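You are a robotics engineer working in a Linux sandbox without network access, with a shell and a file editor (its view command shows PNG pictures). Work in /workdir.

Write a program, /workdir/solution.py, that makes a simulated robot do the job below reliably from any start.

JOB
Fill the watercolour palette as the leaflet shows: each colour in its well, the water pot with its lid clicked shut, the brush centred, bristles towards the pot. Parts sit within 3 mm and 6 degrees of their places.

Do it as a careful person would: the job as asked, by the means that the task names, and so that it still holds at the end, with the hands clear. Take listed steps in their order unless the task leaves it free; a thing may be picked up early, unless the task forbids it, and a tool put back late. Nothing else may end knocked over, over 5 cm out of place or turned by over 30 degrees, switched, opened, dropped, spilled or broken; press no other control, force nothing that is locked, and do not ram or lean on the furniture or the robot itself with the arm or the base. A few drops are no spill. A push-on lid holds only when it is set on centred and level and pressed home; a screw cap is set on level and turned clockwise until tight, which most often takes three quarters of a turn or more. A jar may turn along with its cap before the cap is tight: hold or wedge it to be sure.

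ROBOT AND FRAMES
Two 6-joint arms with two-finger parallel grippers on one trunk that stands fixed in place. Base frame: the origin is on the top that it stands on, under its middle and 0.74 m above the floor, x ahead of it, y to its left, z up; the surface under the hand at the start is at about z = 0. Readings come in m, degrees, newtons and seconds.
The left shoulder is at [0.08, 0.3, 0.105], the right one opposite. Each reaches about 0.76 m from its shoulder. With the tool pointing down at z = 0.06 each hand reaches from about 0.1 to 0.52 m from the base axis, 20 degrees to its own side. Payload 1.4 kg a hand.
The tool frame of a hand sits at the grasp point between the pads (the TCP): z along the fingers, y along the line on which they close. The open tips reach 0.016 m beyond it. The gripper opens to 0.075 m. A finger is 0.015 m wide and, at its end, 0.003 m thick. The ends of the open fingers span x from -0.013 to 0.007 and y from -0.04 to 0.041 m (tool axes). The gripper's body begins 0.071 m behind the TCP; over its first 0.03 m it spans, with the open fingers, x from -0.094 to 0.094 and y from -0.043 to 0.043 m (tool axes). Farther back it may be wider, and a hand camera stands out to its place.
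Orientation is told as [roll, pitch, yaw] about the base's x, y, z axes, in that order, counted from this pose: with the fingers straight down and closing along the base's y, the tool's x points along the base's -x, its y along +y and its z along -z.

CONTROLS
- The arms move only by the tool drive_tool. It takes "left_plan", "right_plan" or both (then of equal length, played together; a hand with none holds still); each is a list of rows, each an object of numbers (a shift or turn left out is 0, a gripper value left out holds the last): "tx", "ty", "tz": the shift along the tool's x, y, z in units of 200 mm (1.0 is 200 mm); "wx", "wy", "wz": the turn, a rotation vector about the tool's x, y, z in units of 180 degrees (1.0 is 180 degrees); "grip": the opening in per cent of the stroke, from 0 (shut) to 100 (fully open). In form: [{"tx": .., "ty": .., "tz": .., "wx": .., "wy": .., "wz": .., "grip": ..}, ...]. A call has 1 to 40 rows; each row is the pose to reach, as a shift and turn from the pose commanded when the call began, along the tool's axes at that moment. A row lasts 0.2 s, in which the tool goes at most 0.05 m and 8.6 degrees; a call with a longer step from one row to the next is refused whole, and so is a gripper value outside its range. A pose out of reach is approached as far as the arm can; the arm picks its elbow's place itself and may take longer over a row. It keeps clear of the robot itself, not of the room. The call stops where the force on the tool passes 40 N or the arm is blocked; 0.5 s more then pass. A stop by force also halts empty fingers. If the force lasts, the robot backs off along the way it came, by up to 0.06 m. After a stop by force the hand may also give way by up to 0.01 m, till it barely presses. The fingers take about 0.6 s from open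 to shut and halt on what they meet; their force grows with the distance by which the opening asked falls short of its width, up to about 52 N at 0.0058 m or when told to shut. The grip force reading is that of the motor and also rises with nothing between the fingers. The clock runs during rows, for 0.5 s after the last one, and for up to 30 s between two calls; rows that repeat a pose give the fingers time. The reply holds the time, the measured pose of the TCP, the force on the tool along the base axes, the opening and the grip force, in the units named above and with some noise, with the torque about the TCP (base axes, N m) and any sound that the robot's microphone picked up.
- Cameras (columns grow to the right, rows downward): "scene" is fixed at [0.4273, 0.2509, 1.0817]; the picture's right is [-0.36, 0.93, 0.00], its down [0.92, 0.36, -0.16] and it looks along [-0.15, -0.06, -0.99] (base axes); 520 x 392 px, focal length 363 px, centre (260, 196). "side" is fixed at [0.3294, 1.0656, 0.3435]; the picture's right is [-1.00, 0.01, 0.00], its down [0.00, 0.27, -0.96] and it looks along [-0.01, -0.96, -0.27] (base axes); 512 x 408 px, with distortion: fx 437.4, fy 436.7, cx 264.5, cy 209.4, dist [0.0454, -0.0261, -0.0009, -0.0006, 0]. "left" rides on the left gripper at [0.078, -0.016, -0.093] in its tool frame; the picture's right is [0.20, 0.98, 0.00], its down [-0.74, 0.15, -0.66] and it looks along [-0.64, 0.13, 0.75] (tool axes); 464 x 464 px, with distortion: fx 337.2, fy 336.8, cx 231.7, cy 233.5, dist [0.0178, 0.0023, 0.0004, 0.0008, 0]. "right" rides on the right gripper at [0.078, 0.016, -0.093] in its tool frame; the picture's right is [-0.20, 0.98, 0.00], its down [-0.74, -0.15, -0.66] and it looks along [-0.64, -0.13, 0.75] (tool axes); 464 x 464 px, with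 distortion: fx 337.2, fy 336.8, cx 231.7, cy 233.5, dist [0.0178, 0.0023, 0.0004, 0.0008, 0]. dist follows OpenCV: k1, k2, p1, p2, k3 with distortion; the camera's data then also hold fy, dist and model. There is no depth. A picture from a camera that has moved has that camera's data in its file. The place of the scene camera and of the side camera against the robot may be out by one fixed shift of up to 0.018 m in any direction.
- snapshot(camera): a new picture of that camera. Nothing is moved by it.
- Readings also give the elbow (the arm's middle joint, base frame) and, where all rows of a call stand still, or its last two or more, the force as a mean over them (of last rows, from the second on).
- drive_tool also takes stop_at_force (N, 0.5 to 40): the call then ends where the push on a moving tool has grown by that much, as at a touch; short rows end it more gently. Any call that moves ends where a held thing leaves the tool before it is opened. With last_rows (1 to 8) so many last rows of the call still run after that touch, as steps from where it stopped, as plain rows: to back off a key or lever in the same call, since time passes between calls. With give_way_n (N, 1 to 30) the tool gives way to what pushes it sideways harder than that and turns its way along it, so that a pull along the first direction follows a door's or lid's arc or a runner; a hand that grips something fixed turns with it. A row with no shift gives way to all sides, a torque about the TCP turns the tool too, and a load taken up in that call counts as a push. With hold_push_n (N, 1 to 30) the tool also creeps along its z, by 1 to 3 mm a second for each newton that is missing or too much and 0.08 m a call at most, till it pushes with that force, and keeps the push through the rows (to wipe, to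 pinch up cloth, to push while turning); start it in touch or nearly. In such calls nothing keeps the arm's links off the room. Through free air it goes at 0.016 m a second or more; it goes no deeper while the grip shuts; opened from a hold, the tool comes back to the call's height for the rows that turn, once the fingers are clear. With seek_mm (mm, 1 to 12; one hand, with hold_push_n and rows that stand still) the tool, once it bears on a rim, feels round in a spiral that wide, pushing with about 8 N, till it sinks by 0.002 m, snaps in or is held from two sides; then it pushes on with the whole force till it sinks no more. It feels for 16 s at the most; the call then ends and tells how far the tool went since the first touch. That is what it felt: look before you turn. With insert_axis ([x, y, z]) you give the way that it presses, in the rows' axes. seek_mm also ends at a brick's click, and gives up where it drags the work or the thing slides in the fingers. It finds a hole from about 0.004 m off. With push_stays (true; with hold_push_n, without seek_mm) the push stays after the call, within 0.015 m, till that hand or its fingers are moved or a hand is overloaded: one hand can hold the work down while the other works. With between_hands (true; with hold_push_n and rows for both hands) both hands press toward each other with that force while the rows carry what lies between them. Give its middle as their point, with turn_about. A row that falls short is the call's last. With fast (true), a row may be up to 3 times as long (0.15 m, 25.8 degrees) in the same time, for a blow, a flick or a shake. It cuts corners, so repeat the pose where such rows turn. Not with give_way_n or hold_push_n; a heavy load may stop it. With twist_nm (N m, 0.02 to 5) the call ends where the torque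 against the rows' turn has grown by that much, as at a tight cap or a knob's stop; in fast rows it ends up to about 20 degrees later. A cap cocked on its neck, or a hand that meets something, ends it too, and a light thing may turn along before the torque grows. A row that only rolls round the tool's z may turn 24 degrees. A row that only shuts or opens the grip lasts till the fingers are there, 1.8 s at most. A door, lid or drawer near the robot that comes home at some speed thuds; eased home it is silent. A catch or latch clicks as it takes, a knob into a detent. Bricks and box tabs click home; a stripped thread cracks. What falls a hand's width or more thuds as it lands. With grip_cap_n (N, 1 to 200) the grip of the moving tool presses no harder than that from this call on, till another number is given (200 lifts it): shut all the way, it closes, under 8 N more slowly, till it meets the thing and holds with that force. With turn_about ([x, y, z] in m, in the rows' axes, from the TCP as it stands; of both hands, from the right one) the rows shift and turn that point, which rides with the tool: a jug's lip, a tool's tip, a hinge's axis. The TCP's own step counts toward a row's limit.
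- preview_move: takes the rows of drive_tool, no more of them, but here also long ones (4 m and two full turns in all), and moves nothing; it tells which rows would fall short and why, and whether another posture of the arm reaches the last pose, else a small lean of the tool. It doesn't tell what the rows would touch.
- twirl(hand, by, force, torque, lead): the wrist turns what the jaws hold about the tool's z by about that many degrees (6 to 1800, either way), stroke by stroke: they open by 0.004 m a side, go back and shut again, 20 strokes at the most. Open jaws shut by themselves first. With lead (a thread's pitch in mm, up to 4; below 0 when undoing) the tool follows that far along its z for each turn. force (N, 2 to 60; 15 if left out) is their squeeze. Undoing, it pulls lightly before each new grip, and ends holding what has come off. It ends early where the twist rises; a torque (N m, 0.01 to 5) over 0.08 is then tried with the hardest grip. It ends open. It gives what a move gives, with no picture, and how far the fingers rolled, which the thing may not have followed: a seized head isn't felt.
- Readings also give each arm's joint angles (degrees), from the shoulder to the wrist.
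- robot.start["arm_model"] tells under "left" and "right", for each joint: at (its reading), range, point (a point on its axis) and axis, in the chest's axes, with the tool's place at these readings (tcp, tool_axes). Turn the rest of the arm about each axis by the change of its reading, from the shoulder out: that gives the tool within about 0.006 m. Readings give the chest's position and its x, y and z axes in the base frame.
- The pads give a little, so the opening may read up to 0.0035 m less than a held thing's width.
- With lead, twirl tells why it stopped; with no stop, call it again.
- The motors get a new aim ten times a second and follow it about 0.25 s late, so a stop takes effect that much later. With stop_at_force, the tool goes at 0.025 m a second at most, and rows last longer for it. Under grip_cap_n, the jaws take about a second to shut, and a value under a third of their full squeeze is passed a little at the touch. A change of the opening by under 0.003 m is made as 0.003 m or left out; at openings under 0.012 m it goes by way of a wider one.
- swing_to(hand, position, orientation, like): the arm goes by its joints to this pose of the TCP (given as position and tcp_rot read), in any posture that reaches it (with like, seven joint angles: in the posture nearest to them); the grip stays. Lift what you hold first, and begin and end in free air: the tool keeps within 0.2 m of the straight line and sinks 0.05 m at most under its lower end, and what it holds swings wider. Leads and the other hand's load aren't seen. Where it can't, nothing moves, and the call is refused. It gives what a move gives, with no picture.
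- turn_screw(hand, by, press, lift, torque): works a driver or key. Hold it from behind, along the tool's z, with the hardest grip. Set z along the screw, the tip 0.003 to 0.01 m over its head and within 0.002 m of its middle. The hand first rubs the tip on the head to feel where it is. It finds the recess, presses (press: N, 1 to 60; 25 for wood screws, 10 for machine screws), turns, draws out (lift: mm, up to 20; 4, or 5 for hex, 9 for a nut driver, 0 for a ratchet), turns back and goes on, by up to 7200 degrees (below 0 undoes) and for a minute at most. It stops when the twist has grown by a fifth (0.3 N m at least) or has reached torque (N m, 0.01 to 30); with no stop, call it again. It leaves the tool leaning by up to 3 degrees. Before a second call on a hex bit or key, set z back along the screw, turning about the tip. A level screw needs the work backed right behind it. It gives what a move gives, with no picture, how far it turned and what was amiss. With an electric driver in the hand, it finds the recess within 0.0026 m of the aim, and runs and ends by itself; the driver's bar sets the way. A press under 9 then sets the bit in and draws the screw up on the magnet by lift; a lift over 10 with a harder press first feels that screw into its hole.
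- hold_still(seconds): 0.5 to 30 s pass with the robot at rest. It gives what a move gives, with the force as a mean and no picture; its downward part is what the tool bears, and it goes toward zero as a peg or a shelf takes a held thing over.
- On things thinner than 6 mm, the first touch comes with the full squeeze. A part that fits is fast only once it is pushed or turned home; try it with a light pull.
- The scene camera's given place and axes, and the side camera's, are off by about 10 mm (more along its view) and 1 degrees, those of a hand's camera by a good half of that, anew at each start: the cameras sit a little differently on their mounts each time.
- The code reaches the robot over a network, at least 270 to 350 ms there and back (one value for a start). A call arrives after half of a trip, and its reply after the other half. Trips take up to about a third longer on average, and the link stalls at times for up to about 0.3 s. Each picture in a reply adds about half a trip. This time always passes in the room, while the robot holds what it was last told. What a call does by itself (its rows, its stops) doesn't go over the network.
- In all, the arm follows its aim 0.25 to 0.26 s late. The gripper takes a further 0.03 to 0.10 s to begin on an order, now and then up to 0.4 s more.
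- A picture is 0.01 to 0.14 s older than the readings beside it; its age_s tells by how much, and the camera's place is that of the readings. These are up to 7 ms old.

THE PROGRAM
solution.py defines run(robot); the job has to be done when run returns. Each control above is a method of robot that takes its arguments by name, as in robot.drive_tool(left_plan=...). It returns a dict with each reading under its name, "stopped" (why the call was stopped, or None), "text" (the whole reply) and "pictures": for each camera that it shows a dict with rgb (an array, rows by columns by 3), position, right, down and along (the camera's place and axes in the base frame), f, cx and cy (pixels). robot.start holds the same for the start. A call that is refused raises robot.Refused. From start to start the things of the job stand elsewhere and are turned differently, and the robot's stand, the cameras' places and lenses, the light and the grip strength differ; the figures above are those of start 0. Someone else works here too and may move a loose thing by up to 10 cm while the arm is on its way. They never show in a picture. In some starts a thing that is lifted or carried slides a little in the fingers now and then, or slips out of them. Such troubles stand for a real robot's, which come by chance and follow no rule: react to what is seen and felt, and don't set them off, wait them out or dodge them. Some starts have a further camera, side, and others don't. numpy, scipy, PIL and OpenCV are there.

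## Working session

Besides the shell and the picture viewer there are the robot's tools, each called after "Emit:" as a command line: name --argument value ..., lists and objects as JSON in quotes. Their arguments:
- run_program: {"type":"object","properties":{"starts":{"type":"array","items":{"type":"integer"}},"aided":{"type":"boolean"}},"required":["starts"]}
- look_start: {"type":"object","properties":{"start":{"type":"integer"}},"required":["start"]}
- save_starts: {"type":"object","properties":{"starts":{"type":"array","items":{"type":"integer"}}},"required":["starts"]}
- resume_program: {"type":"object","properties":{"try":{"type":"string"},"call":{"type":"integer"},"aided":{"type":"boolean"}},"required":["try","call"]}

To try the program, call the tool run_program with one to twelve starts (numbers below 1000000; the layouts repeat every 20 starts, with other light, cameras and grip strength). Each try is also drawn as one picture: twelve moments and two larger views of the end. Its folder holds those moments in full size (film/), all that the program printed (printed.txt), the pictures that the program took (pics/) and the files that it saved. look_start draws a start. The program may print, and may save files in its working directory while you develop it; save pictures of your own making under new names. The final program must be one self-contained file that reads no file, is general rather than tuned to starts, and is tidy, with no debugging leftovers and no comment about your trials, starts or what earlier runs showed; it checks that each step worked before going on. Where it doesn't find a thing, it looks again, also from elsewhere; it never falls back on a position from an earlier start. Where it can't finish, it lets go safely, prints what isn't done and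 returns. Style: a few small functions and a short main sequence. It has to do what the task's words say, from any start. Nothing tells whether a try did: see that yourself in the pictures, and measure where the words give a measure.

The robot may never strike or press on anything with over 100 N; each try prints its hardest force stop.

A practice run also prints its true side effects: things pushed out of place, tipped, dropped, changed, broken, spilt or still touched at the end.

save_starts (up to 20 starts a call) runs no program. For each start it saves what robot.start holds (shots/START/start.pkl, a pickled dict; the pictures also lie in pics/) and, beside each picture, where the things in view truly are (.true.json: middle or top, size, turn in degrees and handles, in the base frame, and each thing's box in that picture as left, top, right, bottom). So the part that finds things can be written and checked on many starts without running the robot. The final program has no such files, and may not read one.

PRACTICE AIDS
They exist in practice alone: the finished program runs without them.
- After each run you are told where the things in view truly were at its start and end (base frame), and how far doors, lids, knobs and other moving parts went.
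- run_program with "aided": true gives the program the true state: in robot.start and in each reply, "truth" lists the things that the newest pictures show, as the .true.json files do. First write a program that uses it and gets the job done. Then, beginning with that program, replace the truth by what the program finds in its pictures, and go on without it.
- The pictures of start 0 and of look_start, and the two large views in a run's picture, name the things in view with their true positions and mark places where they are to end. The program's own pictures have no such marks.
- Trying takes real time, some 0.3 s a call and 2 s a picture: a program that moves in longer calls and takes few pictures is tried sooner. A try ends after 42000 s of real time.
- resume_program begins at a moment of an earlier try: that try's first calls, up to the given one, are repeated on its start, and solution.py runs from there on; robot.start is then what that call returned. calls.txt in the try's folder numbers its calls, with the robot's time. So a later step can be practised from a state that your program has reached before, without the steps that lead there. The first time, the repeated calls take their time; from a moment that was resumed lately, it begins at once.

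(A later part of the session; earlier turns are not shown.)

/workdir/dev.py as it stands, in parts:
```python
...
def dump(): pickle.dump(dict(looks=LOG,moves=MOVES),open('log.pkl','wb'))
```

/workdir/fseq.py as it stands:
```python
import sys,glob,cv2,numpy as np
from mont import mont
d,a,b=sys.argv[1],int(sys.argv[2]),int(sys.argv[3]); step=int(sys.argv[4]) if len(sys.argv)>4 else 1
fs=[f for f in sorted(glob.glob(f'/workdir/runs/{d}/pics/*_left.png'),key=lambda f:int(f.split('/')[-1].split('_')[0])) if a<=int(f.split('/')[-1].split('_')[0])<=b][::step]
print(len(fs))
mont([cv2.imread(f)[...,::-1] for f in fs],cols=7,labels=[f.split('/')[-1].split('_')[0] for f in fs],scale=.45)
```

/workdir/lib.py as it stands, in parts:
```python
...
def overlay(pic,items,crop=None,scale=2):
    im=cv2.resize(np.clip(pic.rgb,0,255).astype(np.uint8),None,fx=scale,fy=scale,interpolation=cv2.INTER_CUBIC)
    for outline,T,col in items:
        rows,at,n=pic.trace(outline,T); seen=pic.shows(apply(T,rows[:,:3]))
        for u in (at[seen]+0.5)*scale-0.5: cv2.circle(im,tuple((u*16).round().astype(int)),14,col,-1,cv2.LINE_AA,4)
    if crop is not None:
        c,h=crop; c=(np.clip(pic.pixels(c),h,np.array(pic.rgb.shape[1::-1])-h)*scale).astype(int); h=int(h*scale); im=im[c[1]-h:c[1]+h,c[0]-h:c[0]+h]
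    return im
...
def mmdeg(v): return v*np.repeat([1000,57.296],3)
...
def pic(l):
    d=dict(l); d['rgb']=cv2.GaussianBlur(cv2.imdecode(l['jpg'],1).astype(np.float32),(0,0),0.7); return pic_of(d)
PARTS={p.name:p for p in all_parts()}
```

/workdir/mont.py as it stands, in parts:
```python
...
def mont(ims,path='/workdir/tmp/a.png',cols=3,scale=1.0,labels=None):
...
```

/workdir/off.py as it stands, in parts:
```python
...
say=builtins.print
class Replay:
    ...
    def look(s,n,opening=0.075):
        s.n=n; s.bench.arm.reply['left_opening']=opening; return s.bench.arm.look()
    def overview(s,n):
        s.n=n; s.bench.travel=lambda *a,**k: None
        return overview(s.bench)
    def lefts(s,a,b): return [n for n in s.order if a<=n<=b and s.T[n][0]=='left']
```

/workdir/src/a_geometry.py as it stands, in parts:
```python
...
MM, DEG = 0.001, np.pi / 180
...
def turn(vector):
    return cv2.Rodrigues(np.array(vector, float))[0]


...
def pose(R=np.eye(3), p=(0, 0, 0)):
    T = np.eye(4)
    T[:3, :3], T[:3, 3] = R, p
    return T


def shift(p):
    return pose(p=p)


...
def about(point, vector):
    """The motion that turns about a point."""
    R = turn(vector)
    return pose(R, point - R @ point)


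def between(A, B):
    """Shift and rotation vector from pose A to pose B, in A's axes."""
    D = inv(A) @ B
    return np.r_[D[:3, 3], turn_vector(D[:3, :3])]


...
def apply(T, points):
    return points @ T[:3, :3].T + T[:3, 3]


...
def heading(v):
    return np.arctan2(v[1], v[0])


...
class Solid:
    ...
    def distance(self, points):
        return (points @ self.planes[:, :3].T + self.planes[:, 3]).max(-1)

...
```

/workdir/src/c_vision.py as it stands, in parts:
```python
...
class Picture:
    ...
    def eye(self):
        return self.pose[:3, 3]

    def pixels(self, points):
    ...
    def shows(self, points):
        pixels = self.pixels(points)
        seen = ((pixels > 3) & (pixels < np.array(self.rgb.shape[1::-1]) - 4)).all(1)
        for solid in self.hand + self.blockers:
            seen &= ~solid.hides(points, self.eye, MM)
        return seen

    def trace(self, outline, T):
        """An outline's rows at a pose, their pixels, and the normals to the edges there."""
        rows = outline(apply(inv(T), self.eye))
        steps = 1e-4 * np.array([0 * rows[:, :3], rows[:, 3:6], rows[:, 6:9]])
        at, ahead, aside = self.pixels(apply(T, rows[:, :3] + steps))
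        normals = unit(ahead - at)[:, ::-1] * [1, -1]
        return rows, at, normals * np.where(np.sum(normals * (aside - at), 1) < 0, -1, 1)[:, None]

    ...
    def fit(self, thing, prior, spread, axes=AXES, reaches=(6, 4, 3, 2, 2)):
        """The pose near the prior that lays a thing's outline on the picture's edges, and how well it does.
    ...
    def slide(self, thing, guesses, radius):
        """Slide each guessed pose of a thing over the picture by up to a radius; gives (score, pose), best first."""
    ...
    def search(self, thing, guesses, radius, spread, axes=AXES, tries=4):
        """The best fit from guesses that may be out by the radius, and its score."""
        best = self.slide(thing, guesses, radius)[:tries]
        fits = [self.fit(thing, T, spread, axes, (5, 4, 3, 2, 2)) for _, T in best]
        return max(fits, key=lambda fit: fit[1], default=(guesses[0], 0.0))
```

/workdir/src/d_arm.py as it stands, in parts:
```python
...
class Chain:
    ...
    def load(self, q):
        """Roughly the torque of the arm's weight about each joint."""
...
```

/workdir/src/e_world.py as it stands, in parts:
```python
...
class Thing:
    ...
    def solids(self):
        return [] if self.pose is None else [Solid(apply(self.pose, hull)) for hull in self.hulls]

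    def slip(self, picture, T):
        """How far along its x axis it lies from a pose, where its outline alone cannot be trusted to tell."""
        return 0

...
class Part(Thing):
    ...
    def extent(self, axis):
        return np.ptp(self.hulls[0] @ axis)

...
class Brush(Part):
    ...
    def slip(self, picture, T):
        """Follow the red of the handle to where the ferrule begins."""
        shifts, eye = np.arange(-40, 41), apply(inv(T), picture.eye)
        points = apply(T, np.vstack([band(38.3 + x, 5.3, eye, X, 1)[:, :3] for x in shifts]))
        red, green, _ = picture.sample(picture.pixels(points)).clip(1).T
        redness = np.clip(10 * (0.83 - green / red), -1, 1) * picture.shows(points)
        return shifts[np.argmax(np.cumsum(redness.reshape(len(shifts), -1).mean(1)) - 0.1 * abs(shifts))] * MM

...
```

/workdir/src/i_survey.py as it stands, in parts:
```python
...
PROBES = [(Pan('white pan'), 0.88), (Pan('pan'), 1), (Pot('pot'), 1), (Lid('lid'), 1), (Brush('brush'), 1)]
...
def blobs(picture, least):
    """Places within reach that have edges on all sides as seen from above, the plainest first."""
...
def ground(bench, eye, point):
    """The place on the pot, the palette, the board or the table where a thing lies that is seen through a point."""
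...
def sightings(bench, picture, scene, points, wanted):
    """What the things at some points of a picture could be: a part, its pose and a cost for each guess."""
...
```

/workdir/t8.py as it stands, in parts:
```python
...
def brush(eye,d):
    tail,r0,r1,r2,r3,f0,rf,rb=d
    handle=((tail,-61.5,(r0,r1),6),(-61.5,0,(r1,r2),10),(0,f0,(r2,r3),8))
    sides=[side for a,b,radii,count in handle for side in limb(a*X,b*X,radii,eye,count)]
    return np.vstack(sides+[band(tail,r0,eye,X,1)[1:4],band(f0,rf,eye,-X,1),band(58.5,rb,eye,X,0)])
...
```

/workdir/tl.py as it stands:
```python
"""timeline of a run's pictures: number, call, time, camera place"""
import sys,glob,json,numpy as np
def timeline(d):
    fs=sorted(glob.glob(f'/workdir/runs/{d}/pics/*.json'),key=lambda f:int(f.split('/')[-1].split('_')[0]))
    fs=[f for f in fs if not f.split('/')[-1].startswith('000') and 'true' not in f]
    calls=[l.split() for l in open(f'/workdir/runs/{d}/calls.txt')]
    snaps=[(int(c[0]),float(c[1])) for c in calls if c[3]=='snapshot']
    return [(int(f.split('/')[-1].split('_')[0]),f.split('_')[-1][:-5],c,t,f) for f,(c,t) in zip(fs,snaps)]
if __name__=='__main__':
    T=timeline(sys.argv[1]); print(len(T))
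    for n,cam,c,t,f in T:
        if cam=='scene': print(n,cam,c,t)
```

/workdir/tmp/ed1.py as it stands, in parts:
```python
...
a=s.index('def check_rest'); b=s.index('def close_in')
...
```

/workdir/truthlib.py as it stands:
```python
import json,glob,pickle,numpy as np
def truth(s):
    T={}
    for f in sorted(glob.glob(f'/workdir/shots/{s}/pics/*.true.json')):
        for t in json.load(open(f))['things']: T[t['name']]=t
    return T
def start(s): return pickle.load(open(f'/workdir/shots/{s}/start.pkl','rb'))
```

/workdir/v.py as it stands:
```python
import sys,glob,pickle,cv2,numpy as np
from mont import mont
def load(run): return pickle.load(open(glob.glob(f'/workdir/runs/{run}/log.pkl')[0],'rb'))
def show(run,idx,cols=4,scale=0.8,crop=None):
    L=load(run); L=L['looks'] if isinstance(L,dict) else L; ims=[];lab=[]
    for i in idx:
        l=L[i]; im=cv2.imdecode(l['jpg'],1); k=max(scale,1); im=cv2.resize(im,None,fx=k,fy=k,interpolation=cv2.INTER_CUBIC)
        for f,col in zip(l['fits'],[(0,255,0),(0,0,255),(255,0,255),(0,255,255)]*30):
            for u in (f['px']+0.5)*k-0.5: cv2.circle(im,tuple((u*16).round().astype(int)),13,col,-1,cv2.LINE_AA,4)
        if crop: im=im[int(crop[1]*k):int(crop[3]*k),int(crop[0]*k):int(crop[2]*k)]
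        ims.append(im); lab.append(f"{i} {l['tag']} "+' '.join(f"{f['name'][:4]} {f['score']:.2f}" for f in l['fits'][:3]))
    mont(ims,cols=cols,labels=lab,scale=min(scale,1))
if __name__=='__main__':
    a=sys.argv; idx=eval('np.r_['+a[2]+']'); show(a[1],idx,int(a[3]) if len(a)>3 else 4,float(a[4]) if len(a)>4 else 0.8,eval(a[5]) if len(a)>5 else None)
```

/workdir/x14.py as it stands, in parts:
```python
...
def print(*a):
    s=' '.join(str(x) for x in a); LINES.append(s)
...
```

View /workdir/runs/033_start125/film.png

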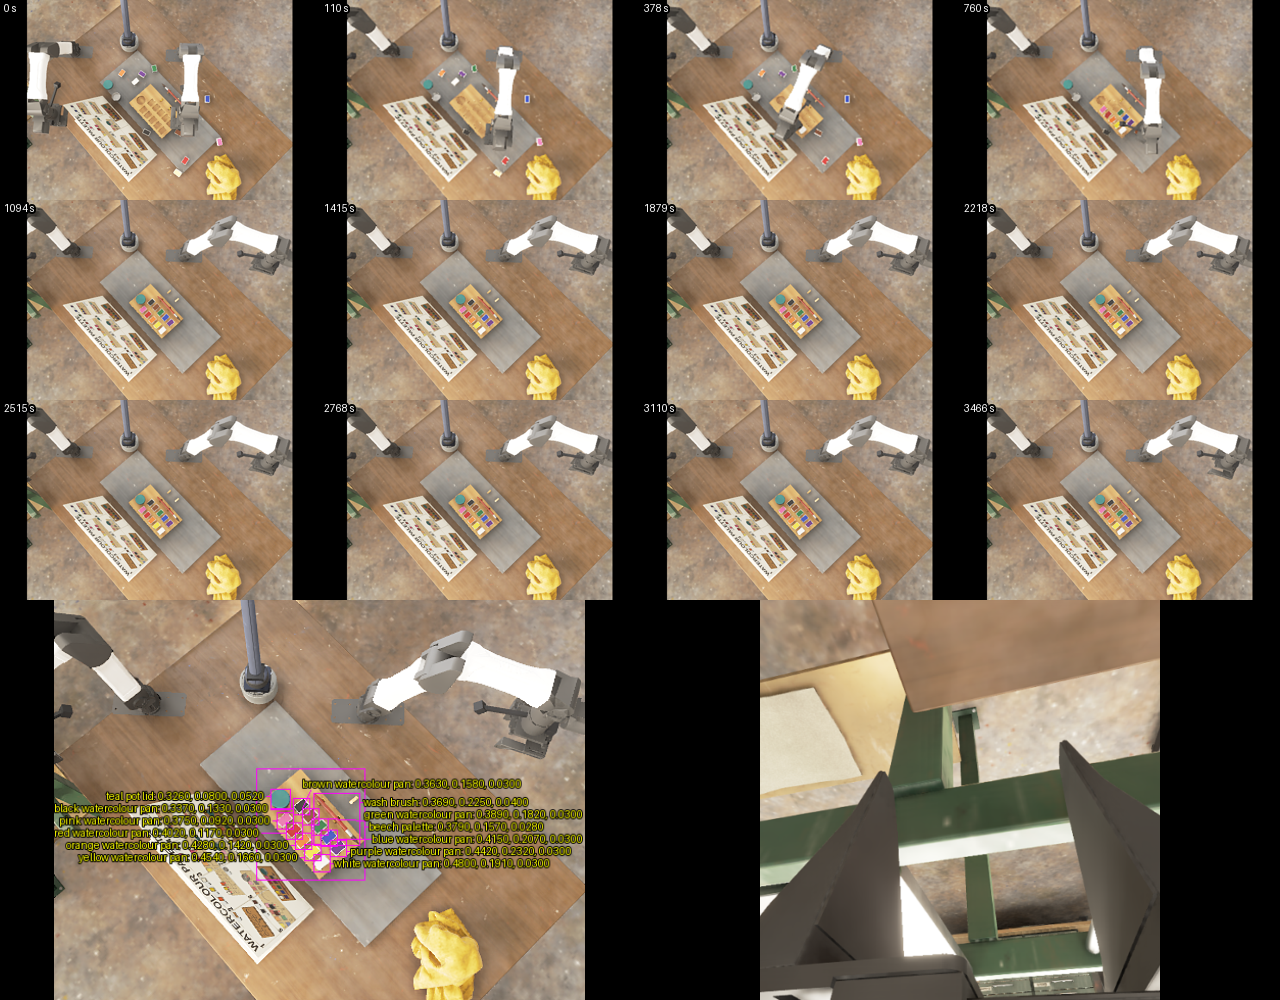

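```bash
cd /workdir; python3 tl.py 033_start125 | head -12; python3 - <<'EOF'
from tl import timeline
T=timeline('033_start125')
print([(n,t) for n,cam,c,t,f in T if 780<t<1100 and cam=='left'])
EOF
```

```text
644
6 scene 5 7.6
27 scene 21 48.9
100 scene 76 235.9
148 scene 118 338.2
244 scene 205 549.9
490 scene 439 1046.8
514 scene 463 1093.9
542 scene 491 1129.9
570 scene 519 1171.0
611 scene 559 1249.2
654 scene 601 1324.9
[(359, 790.5), (361, 793.2), (366, 800.8), (368, 804.9), (370, 809.6), (372, 814.0), (374, 818.1), (377, 823.1), (379, 828.1), (381, 832.7), (383, 837.0), (388, 848.5), (390, 851.0), (392, 854.2), (394, 857.9), (396, 863.0), (398, 867.7), (400, 872.0), (403, 876.6), (405, 880.9), (407, 885.6), (410, 889.8), (412, 894.0), (416, 905.5), (418, 908.8), (420, 913.6), (422, 918.4), (424, 922.9), (426, 927.0), (429, 931.8), (432, 936.6), (434, 941.3), (439, 955.6), (441, 957.7), (449, 978.4), (461, 985.2), (464, 990.2), (466, 994.5), (468, 999.0), (471, 1003.7), (473, 1011.0), (475, 1015.6), (477, 1019.9), (479, 1024.2), (483, 1031.2), (485, 1036.2), (487, 1040.3), (492, 1052.8), (494, 1057.7), (502, 1067.3), (504, 1072.0), (506, 1076.5), (508, 1080.7), (512, 1086.3), (516, 1099.7)]
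```

```bash
cd /workdir; python3 - <<'EOF'
import glob,cv2
from mont import mont
def sheet(ns,out):
    fs=[f'/workdir/runs/033_start125/pics/{n}_left.png' for n in ns]
    mont([cv2.imread(f) for f in fs],cols=5,labels=[str(n) for n in ns],scale=.7)
    import shutil; shutil.copy('tmp/a.png',out)
sheet([441,449,461,464,466,468,471,473,475,477,479,483,485,487,492],'tmp/b.png')
sheet([494,502,504,506,508,512,516,518,526,528],'tmp/c.png') if all(glob.glob(f'/workdir/runs/033_start125/pics/{n}_left.png') for n in (518,526,528)) else sheet([494,502,504,506,508,512,516],'tmp/c.png')
EOF
cat mont.py | head -20
```

```text
import cv2,numpy as np,pickle
def mont(ims,path='/workdir/tmp/a.png',cols=3,scale=1.0,labels=None):
    ims=[cv2.resize(np.ascontiguousarray(i),None,fx=scale,fy=scale,interpolation=cv2.INTER_CUBIC if scale>1 else cv2.INTER_AREA) for i in ims]
    H=max(i.shape[0] for i in ims);W=max(i.shape[1] for i in ims);n=len(ims);rws=-(-n//cols)
    o=np.zeros((H*rws,W*min(cols,n),3),np.uint8)
    for k,i in enumerate(ims):
        if i.ndim==2: i=np.dstack([i]*3)
        y,x=k//cols*H,k%cols*W; o[y:y+i.shape[0],x:x+i.shape[1]]=i
        if labels: cv2.putText(o,str(labels[k]),(x+3,y+14),0,0.5,(0,0,0),3);cv2.putText(o,str(labels[k]),(x+3,y+14),0,0.5,(255,255,0),1)
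    cv2.imwrite(path,o[:,:,::-1])
```

View /workdir/tmp/b.png

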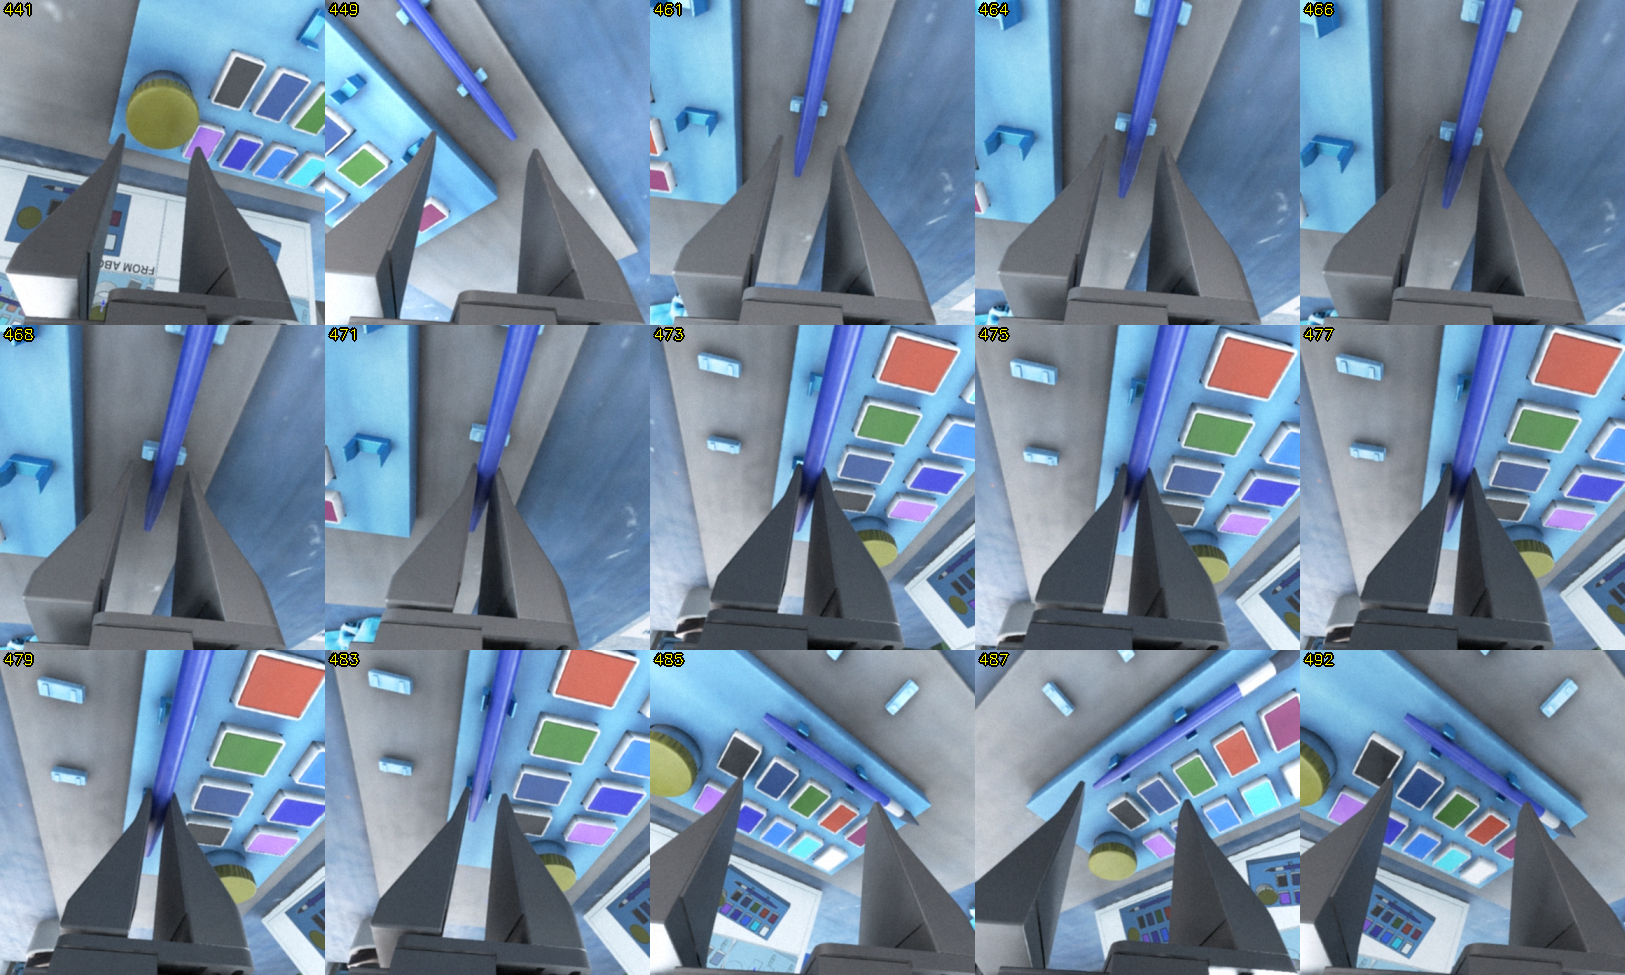

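View /workdir/tmp/c.png

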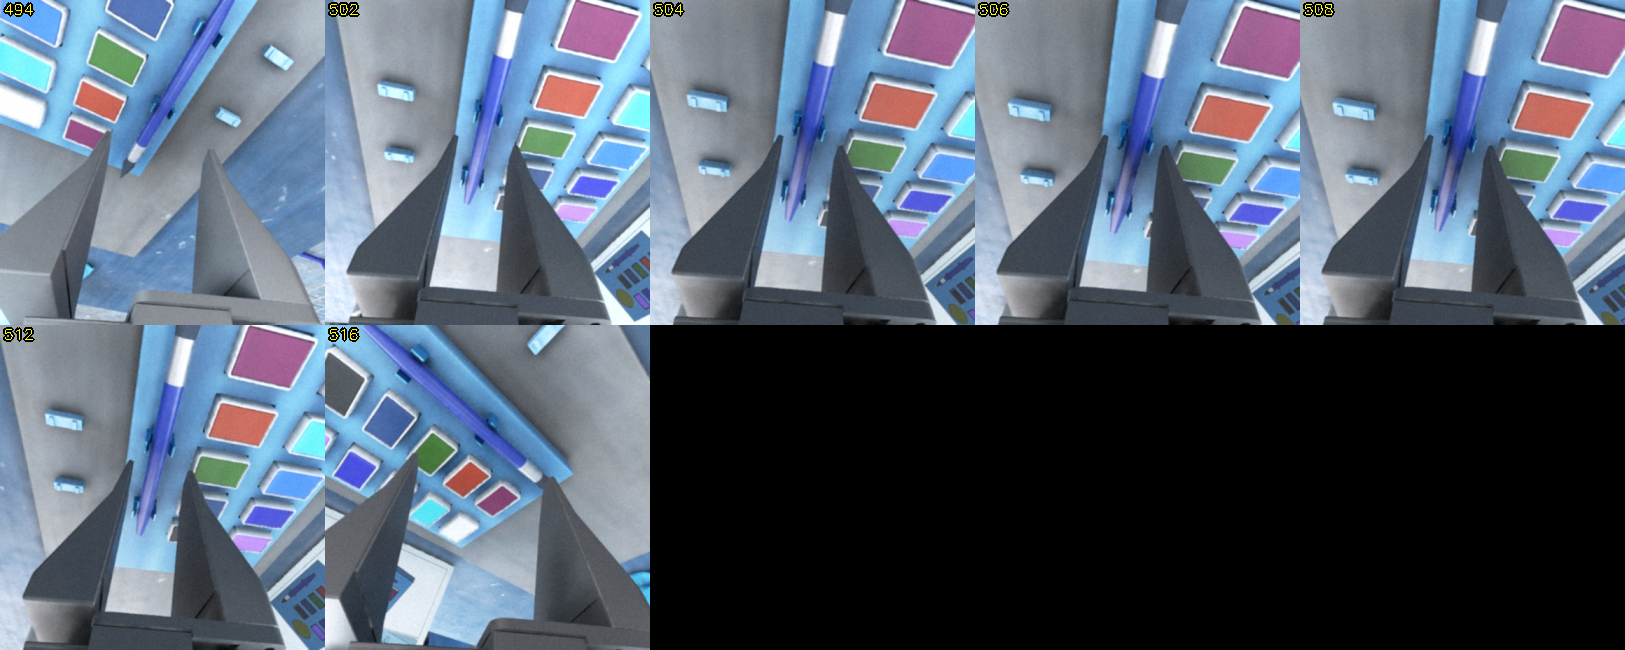

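```bash
cd /workdir; ls shots/125 2>/dev/null; sed -i 's/fs=\[f for f in sorted/fs=[f for f in sorted/; s/cv2.imread(f)\[...,::-1\] for f in fs/cv2.imread(f)[...,::-1] for f in fs/' fseq.py; python3 fseq.py 033_start125 28 56
```

```text
9
```

Emit:
save_starts --starts '[125]'

```text
shots/125: start.pkl, pics/000_scene.true.json, pics/000_right.true.json, pics/000_left.true.json, pics/000_side.true.json
```

View /workdir/tmp/a.png

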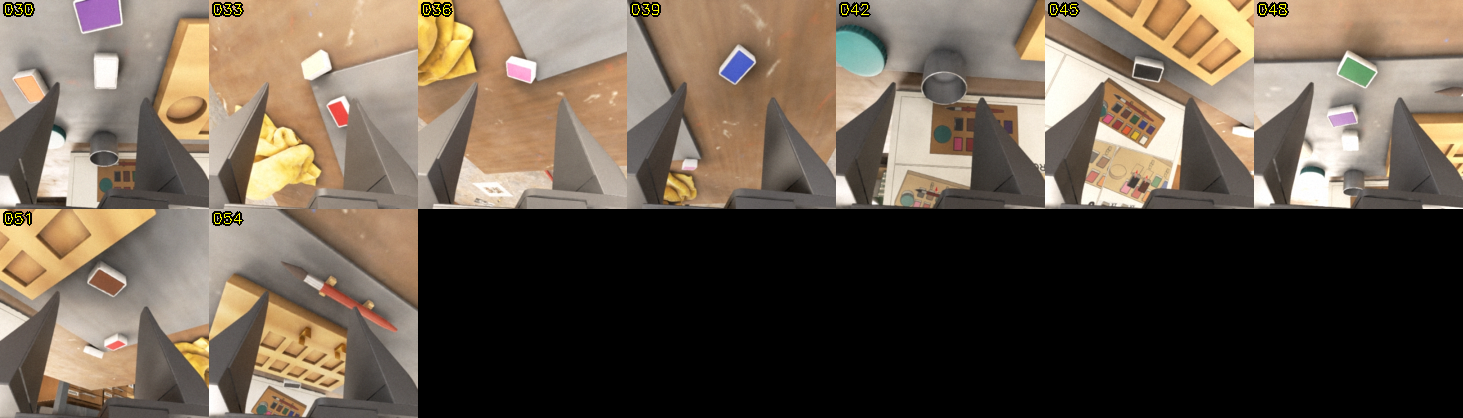

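```bash
cd /workdir; cat > t88.py <<'EOF'
from off import *
r=Replay('033_start125'); b=r.bench
sc=r.overview(27); brush=b.parts[-1]
board,=b.board.solids(); hints=[p for p in blobs(sc,10) if board.distance(p)<0.25]; say(np.array(hints)[:20])
say(r.lefts(28,260))
ims=[]
for n in (48,54,449):
    p=r.look(n,0.075 if n<400 else 0.055); p.blockers=sc.blockers
    for target in hints[:30]:
        px=p.pixels(target)
        if norm(px-[232,150])>60: continue
        for _,T,c in sightings(b,p,sc,[target],[brush]): say(n,target,T[:3,3],round(heading(T[:,0])/DEG),round(c,1)); ims.append(overlay(p,[(brush.outline,T,(0,255,0))],None,1))
        probe=PROBES[-1][0]; foot=ground(b,p.eye,target)
        guesses=[pose(R,foot+Z*probe.extent(R[2])/2) for R in probe.rests]
        for s,T in p.slide(probe,guesses,0.6*probe.extent(Y)+probe.slack)[:8]:
            F,sc2=p.fit(probe,T,probe.doubt,AXES,(5,4,3,2,2)); say('    ',round(float(s),2),round(heading(T[:,0])/DEG),F[:3,3],round(sc2,2),round(brush.slip(p,F)/MM))
mont(ims,cols=3)
EOF
timeout 500 python3 t88.py
```

```text
[[ 0.23  0.04  0.01]
 [ 0.69  0.28  0.01]
 [ 0.53  0.48  0.01]
 [ 0.32  0.42  0.01]
 [ 0.32 -0.05  0.01]
 [ 0.5   0.12  0.01]
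 [ 0.19  0.08  0.01]
 [ 0.63  0.31  0.01]
 [ 0.16  0.14  0.01]
 [ 0.19 -0.03  0.01]
 [ 0.49  0.27  0.01]
 [ 0.26  0.21  0.01]
 [ 0.69  0.43  0.01]
 [ 0.33  0.08  0.01]
 [ 0.62  0.47  0.01]
 [ 0.72  0.47  0.01]
 [ 0.65  0.44  0.01]
 [ 0.49  0.19  0.01]
 [ 0.41  0.12  0.01]
 [ 0.39  0.09  0.01]]
[30, 33, 36, 39, 42, 45, 48, 51, 54, 57, 60, 63, 66, 68, 71, 73, 76, 78, 81, 83, 85, 88, 90, 93, 102, 104, 107, 109, 111, 114, 117, 119, 122, 126, 129, 131, 133, 136, 138, 141, 150, 152, 154, 156, 159, 161, 164, 166, 169, 171, 175, 178, 182, 184, 186, 188, 192, 194, 196, 201, 203, 205, 207, 209, 213, 215, 217, 219, 224, 226, 228, 230, 233, 236, 246, 248, 250, 252, 254, 257, 259]
     0.19 -136 [0.23 0.15 0.06] 0.53 -14
     0.16 -12 [0.25 0.16 0.06] 0.06 0
     0.16 168 [0.24 0.16 0.06] 0.07 -16
     0.16 44 [0.25 0.18 0.06] 0.38 0
     0.15 -8 [0.25 0.16 0.06] 0.09 -40
     0.15 172 [0.27 0.16 0.07] 0.12 27
     0.15 -132 [0.25 0.18 0.06] 0.67 0
     0.15 -140 [0.22 0.15 0.06] 0.49 -16
     0.39 -136 [0.29 0.23 0.03] 0.47 -15
     0.35 -132 [0.29 0.23 0.03] 0.42 -17
     0.29 44 [0.31 0.26 0.04] 0.3 6
     0.27 48 [0.32 0.27 0.03] 0.31 0
     0.22 -144 [0.31 0.27 0.04] 0.16 38
     0.21 -140 [0.3  0.25 0.03] 0.66 6
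     0.18 -128 [0.31 0.27 0.04] 0.19 30
     0.18 -12 [0.33 0.23 0.07] 0.09 31
449 [0.33 0.26 0.01] [0.33 0.28 0.02] 44 7.1
     0.59 44 [0.33 0.28 0.02] 0.61 0
     0.54 -136 [0.31 0.25 0.01] 0.4 8
     0.43 40 [0.33 0.28 0.02] 0.59 0
     0.39 -140 [0.3  0.25 0.02] 0.77 0
     0.33 -132 [ 0.32  0.18 -0.01] 0.34 0
     0.32 48 [0.33 0.28 0.02] 0.6 0
     0.28 136 [0.38 0.22 0.04] 0.4 0
     0.25 -128 [ 0.31  0.17 -0.02] 0.21 0
```

View /workdir/tmp/a.png

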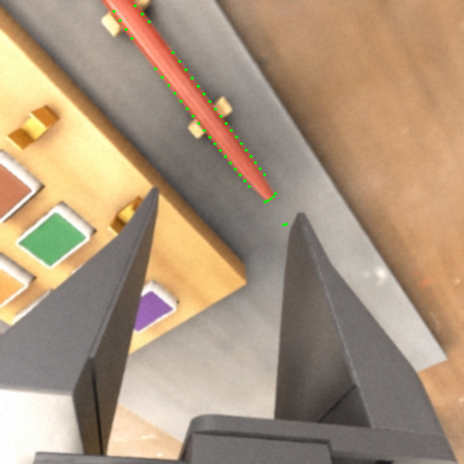

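```bash
cd /workdir; cat > t89.py <<'EOF'
"""collect pictures that show the brush on its holders, with its true pose"""
from lib import *
import os
out=[]; brush=PARTS['brush']
for f in sorted(glob.glob('runs/*/log.pkl')):
    L=pickle.load(open(f,'rb'))
    if not isinstance(L,dict): continue
    L=L['looks']
    fits=[(i,x) for i,l in enumerate(L) for x in l.get('fits',[]) if x['name']=='brush' and l['tag']=='view' and x['score']>0.6 and x['T'][2,3]<0.03]
    ref=None
    if fits: last,ref=fits[0][0],fits[0][1]['T']
    else: continue
    n=0
    for i,l in enumerate(L[:last+1]):
        if l['tag']!='view' or i<8 or 'jpg' not in l: continue
        p=pic(l); pts=apply(ref,np.outer(np.linspace(-86,86,20),X)*MM); seen=p.shows(pts)
        if seen.mean()>0.4 and norm(p.eye-ref[:3,3])<0.3:
            out.append(dict(run=f.split('/')[1],i=i,l={k:v for k,v in l.items() if k not in('fits','truth')},ref=ref,take=i==last,seen=seen)); n+=1
print(len(out),len({o['run'] for o in out}),sum(o['take'] for o in out))
pickle.dump(out,open('tmp/brush.pkl','wb'))
EOF
timeout 570 python3 t89.py
```

```text
Traceback (most recent call last):
  File "/workdir/t89.py", line 8, in <module>
    L=L['looks']
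      ~^^^^^^^^^
KeyError: 'looks'
```

```bash
cd /workdir; sed -i "s/if not isinstance(L,dict): continue/if not isinstance(L,dict) or 'looks' not in L: continue/" t89.py; timeout 570 python3 t89.py
```

```text
297 57 57
```

```bash
cd /workdir; cat > t90.py <<'EOF'
from lib import *
import collections
B=pickle.load(open('tmp/brush.pkl','rb')); brush=PARTS['brush']; k0=int(sys.argv[1])
REV=about(-24.2*MM*X,np.pi*Z)
def kind(T,ref):
    d=between(ref,T)
    if norm(d[1:3])>0.03 or abs(T[:3,0]@ref[:3,0])<0.98: return 'other'
    return 'rev' if T[:3,0]@ref[:3,0]<0 else 'ok' if abs(d[0])<0.012 else 'shift'
def both(p,T):
    out=[]
    for flip in (np.eye(4),REV):
        S=T@flip; s0=p.fit(brush,S,brush.doubt); s1=p.fit(brush,s0[0]@shift(brush.slip(p,s0[0])*X),brush.doubt); out.append(max(s0,s1,key=lambda f:f[1]))
    return out
res=[]
for o in B[k0::2]:
    p=pic(o['l']); ref=o['ref']
    ray=p.pose[:3,:3]@turn(np.radians([14,0,0]))@Z; foot=p.eye+ray*(0.009-p.eye[2])/ray[2]
    guesses=[pose(R,foot+Z*brush.extent(R[2])/2) for R in brush.rests]
    T,s=p.search(brush,guesses,0.6*brush.extent(Y)+brush.slack,brush.doubt,tries=3)
    vis=lambda T:min(0.2+p.shows(apply(T,p.trace(brush.outline,T)[0][:,:3])).mean(),1)
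    f=both(p,T); g=both(p,ref)
    res.append(dict(run=o['run'],i=o['i'],take=o['take'],old=(kind(T,ref),s,vis(T)),new=[(kind(F,ref),sc,vis(F)) for F,sc in f],ref=[(kind(F,ref),sc,vis(F)) for F,sc in g],seen=o['seen']))
pickle.dump(res,open(f'tmp/r90_{k0}.pkl','wb'))
EOF
(timeout 570 python3 t90.py 0 & timeout 570 python3 t90.py 1; wait); cat > t91.py <<'EOF'
import pickle,collections,numpy as np
R=pickle.load(open('tmp/r90_0.pkl','rb'))+pickle.load(open('tmp/r90_1.pkl','rb'))
lab=lambda f: f[0] if f[1]*f[2]>0.5 else 'none'
print('old',collections.Counter(lab(r['old']) for r in R))
print('new',collections.Counter(lab(max(r['new'],key=lambda f:f[1])) for r in R))
print('margin in take views',np.round(sorted(r['ref'][0][1]-r['ref'][1][1] for r in R if r['take']),2))
print('margin in others',np.round(sorted(r['ref'][0][1]-r['ref'][1][1] for r in R if not r['take'])[:60],2))
for r in R:
    if lab(max(r['new'],key=lambda f:f[1])) not in('ok','none'): print(r['run'],r['i'],[(k,round(float(s),2),round(float(v),2)) for k,s,v in r['new']+r['ref']],''.join('#' if s else '.' for s in r['seen']))
EOF
python3 t91.py
```

```text
old Counter({'none': 150, 'ok': 137, 'rev': 5, 'shift': 4, 'other': 1})
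new Counter({'ok': 236, 'none': 54, 'shift': 3, 'rev': 3, 'other': 1})
margin in take views [0.16 0.19 0.19 0.19 0.19 0.19 0.2  0.2  0.2  0.2  0.2  0.2  0.21 0.21
 0.21 0.21 0.22 0.22 0.22 0.22 0.22 0.23 0.23 0.23 0.23 0.23 0.23 0.23
 0.24 0.24 0.24 0.24 0.24 0.24 0.24 0.25 0.25 0.25 0.25 0.25 0.25 0.25
 0.27 0.27 0.28 0.28 0.28 0.28 0.29 0.29 0.29 0.29 0.3  0.3  0.3  0.31
 0.37]
margin in others [-0.02  0.01  0.11  0.13  0.13  0.14  0.15  0.15  0.15  0.15  0.16  0.16
  0.17  0.17  0.17  0.18  0.18  0.18  0.19  0.19  0.19  0.19  0.19  0.2
  0.2   0.2   0.2   0.2   0.21  0.21  0.21  0.21  0.21  0.21  0.21  0.21
  0.21  0.21  0.21  0.21  0.21  0.22  0.22  0.22  0.22  0.22  0.22  0.22
  0.22  0.22  0.22  0.22  0.22  0.22  0.22  0.22  0.22  0.22  0.22  0.22]
020_start71 19 [('shift', 0.85, 1.0), ('rev', 0.61, 1.0), ('shift', 0.82, 1.0), ('rev', 0.6, 1.0)] #################...
020_start71 161 [('shift', 0.86, 0.96), ('rev', 0.63, 1.0), ('shift', 0.85, 0.96), ('rev', 0.63, 1.0)] ....###############.
020_start74 486 [('rev', 0.56, 0.98), ('ok', 0.22, 1.0), ('ok', 0.88, 0.99), ('rev', 0.63, 0.98)] ############........
020_start65 50 [('other', 0.64, 1.0), ('other', 0.58, 1.0), ('ok', 0.84, 0.91), ('rev', 0.32, 0.87)] ....################
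020_start65 207 [('rev', 0.6, 1.0), ('ok', 0.27, 1.0), ('ok', 0.86, 1.0), ('rev', 0.61, 1.0)] ###############.....
020_start71 20 [('rev', 0.55, 0.83), ('shift', 0.83, 0.76), ('shift', 0.83, 0.76), ('rev', 0.57, 0.82)] ###########.........
020_start74 739 [('rev', 0.54, 0.98), ('ok', 0.23, 0.99), ('ok', 0.87, 0.96), ('rev', 0.63, 0.96)] ############........
```

```bash
cd /workdir; cat > t92.py <<'EOF'
from lib import *
B=pickle.load(open('tmp/brush.pkl','rb')); brush=PARTS['brush']; REV=about(-24.2*MM*X,np.pi*Z); ims=[]
for o in B:
    if (o['run'],o['i']) not in [('020_start74',486),('020_start65',207),('020_start74',739),('020_start65',50)]: continue
    p=pic(o['l']); ref=o['ref']
    ray=p.pose[:3,:3]@turn(np.radians([14,0,0]))@Z; foot=p.eye+ray*(0.009-p.eye[2])/ray[2]
    guesses=[pose(R,foot+Z*brush.extent(R[2])/2) for R in brush.rests]
    T,s=p.search(brush,guesses,0.6*brush.extent(Y)+brush.slack,brush.doubt,tries=3)
    F=p.fit(brush,T@REV,brush.doubt); print(mmdeg(between(ref,T@REV)),s,mmdeg(between(ref,F[0])),F[1],brush.slip(p,F[0]),brush.slip(p,T@REV))
    ims.append(overlay(p,[(brush.outline,T,(0,255,0)),(brush.outline,F[0],(0,0,255))],None,1))
mont(ims,cols=4)
EOF
python3 t92.py
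```

```text
[ 32.51  19.44 -49.76   0.02   0.54  -0.31] 0.5037329890654871 [ 32.28  19.52 -49.75   0.02  -0.11  -0.37] 0.40816638877730654 -0.018000000000000002 -0.018000000000000002
[ 4.93 -3.74  0.9   0.21  1.21 -5.82] 0.20424346948210687 [-0.72 -3.93 -2.36  0.2   0.56 -3.25] 0.26306056084224744 0.0 -0.006
[ -8.64  -5.95 -22.57  -0.14   2.34  -3.91] 0.2026118177778212 [ -9.8   -5.93 -22.33  -0.12   2.57  -3.34] 0.21662482924547713 0.0 0.0
[ -9.11  -6.97 -24.13  -0.14   2.4   -4.14] 0.19320126353084052 [-10.49  -6.92 -24.11  -0.12   2.57  -3.5 ] 0.2262854462129426 0.0 0.0
```

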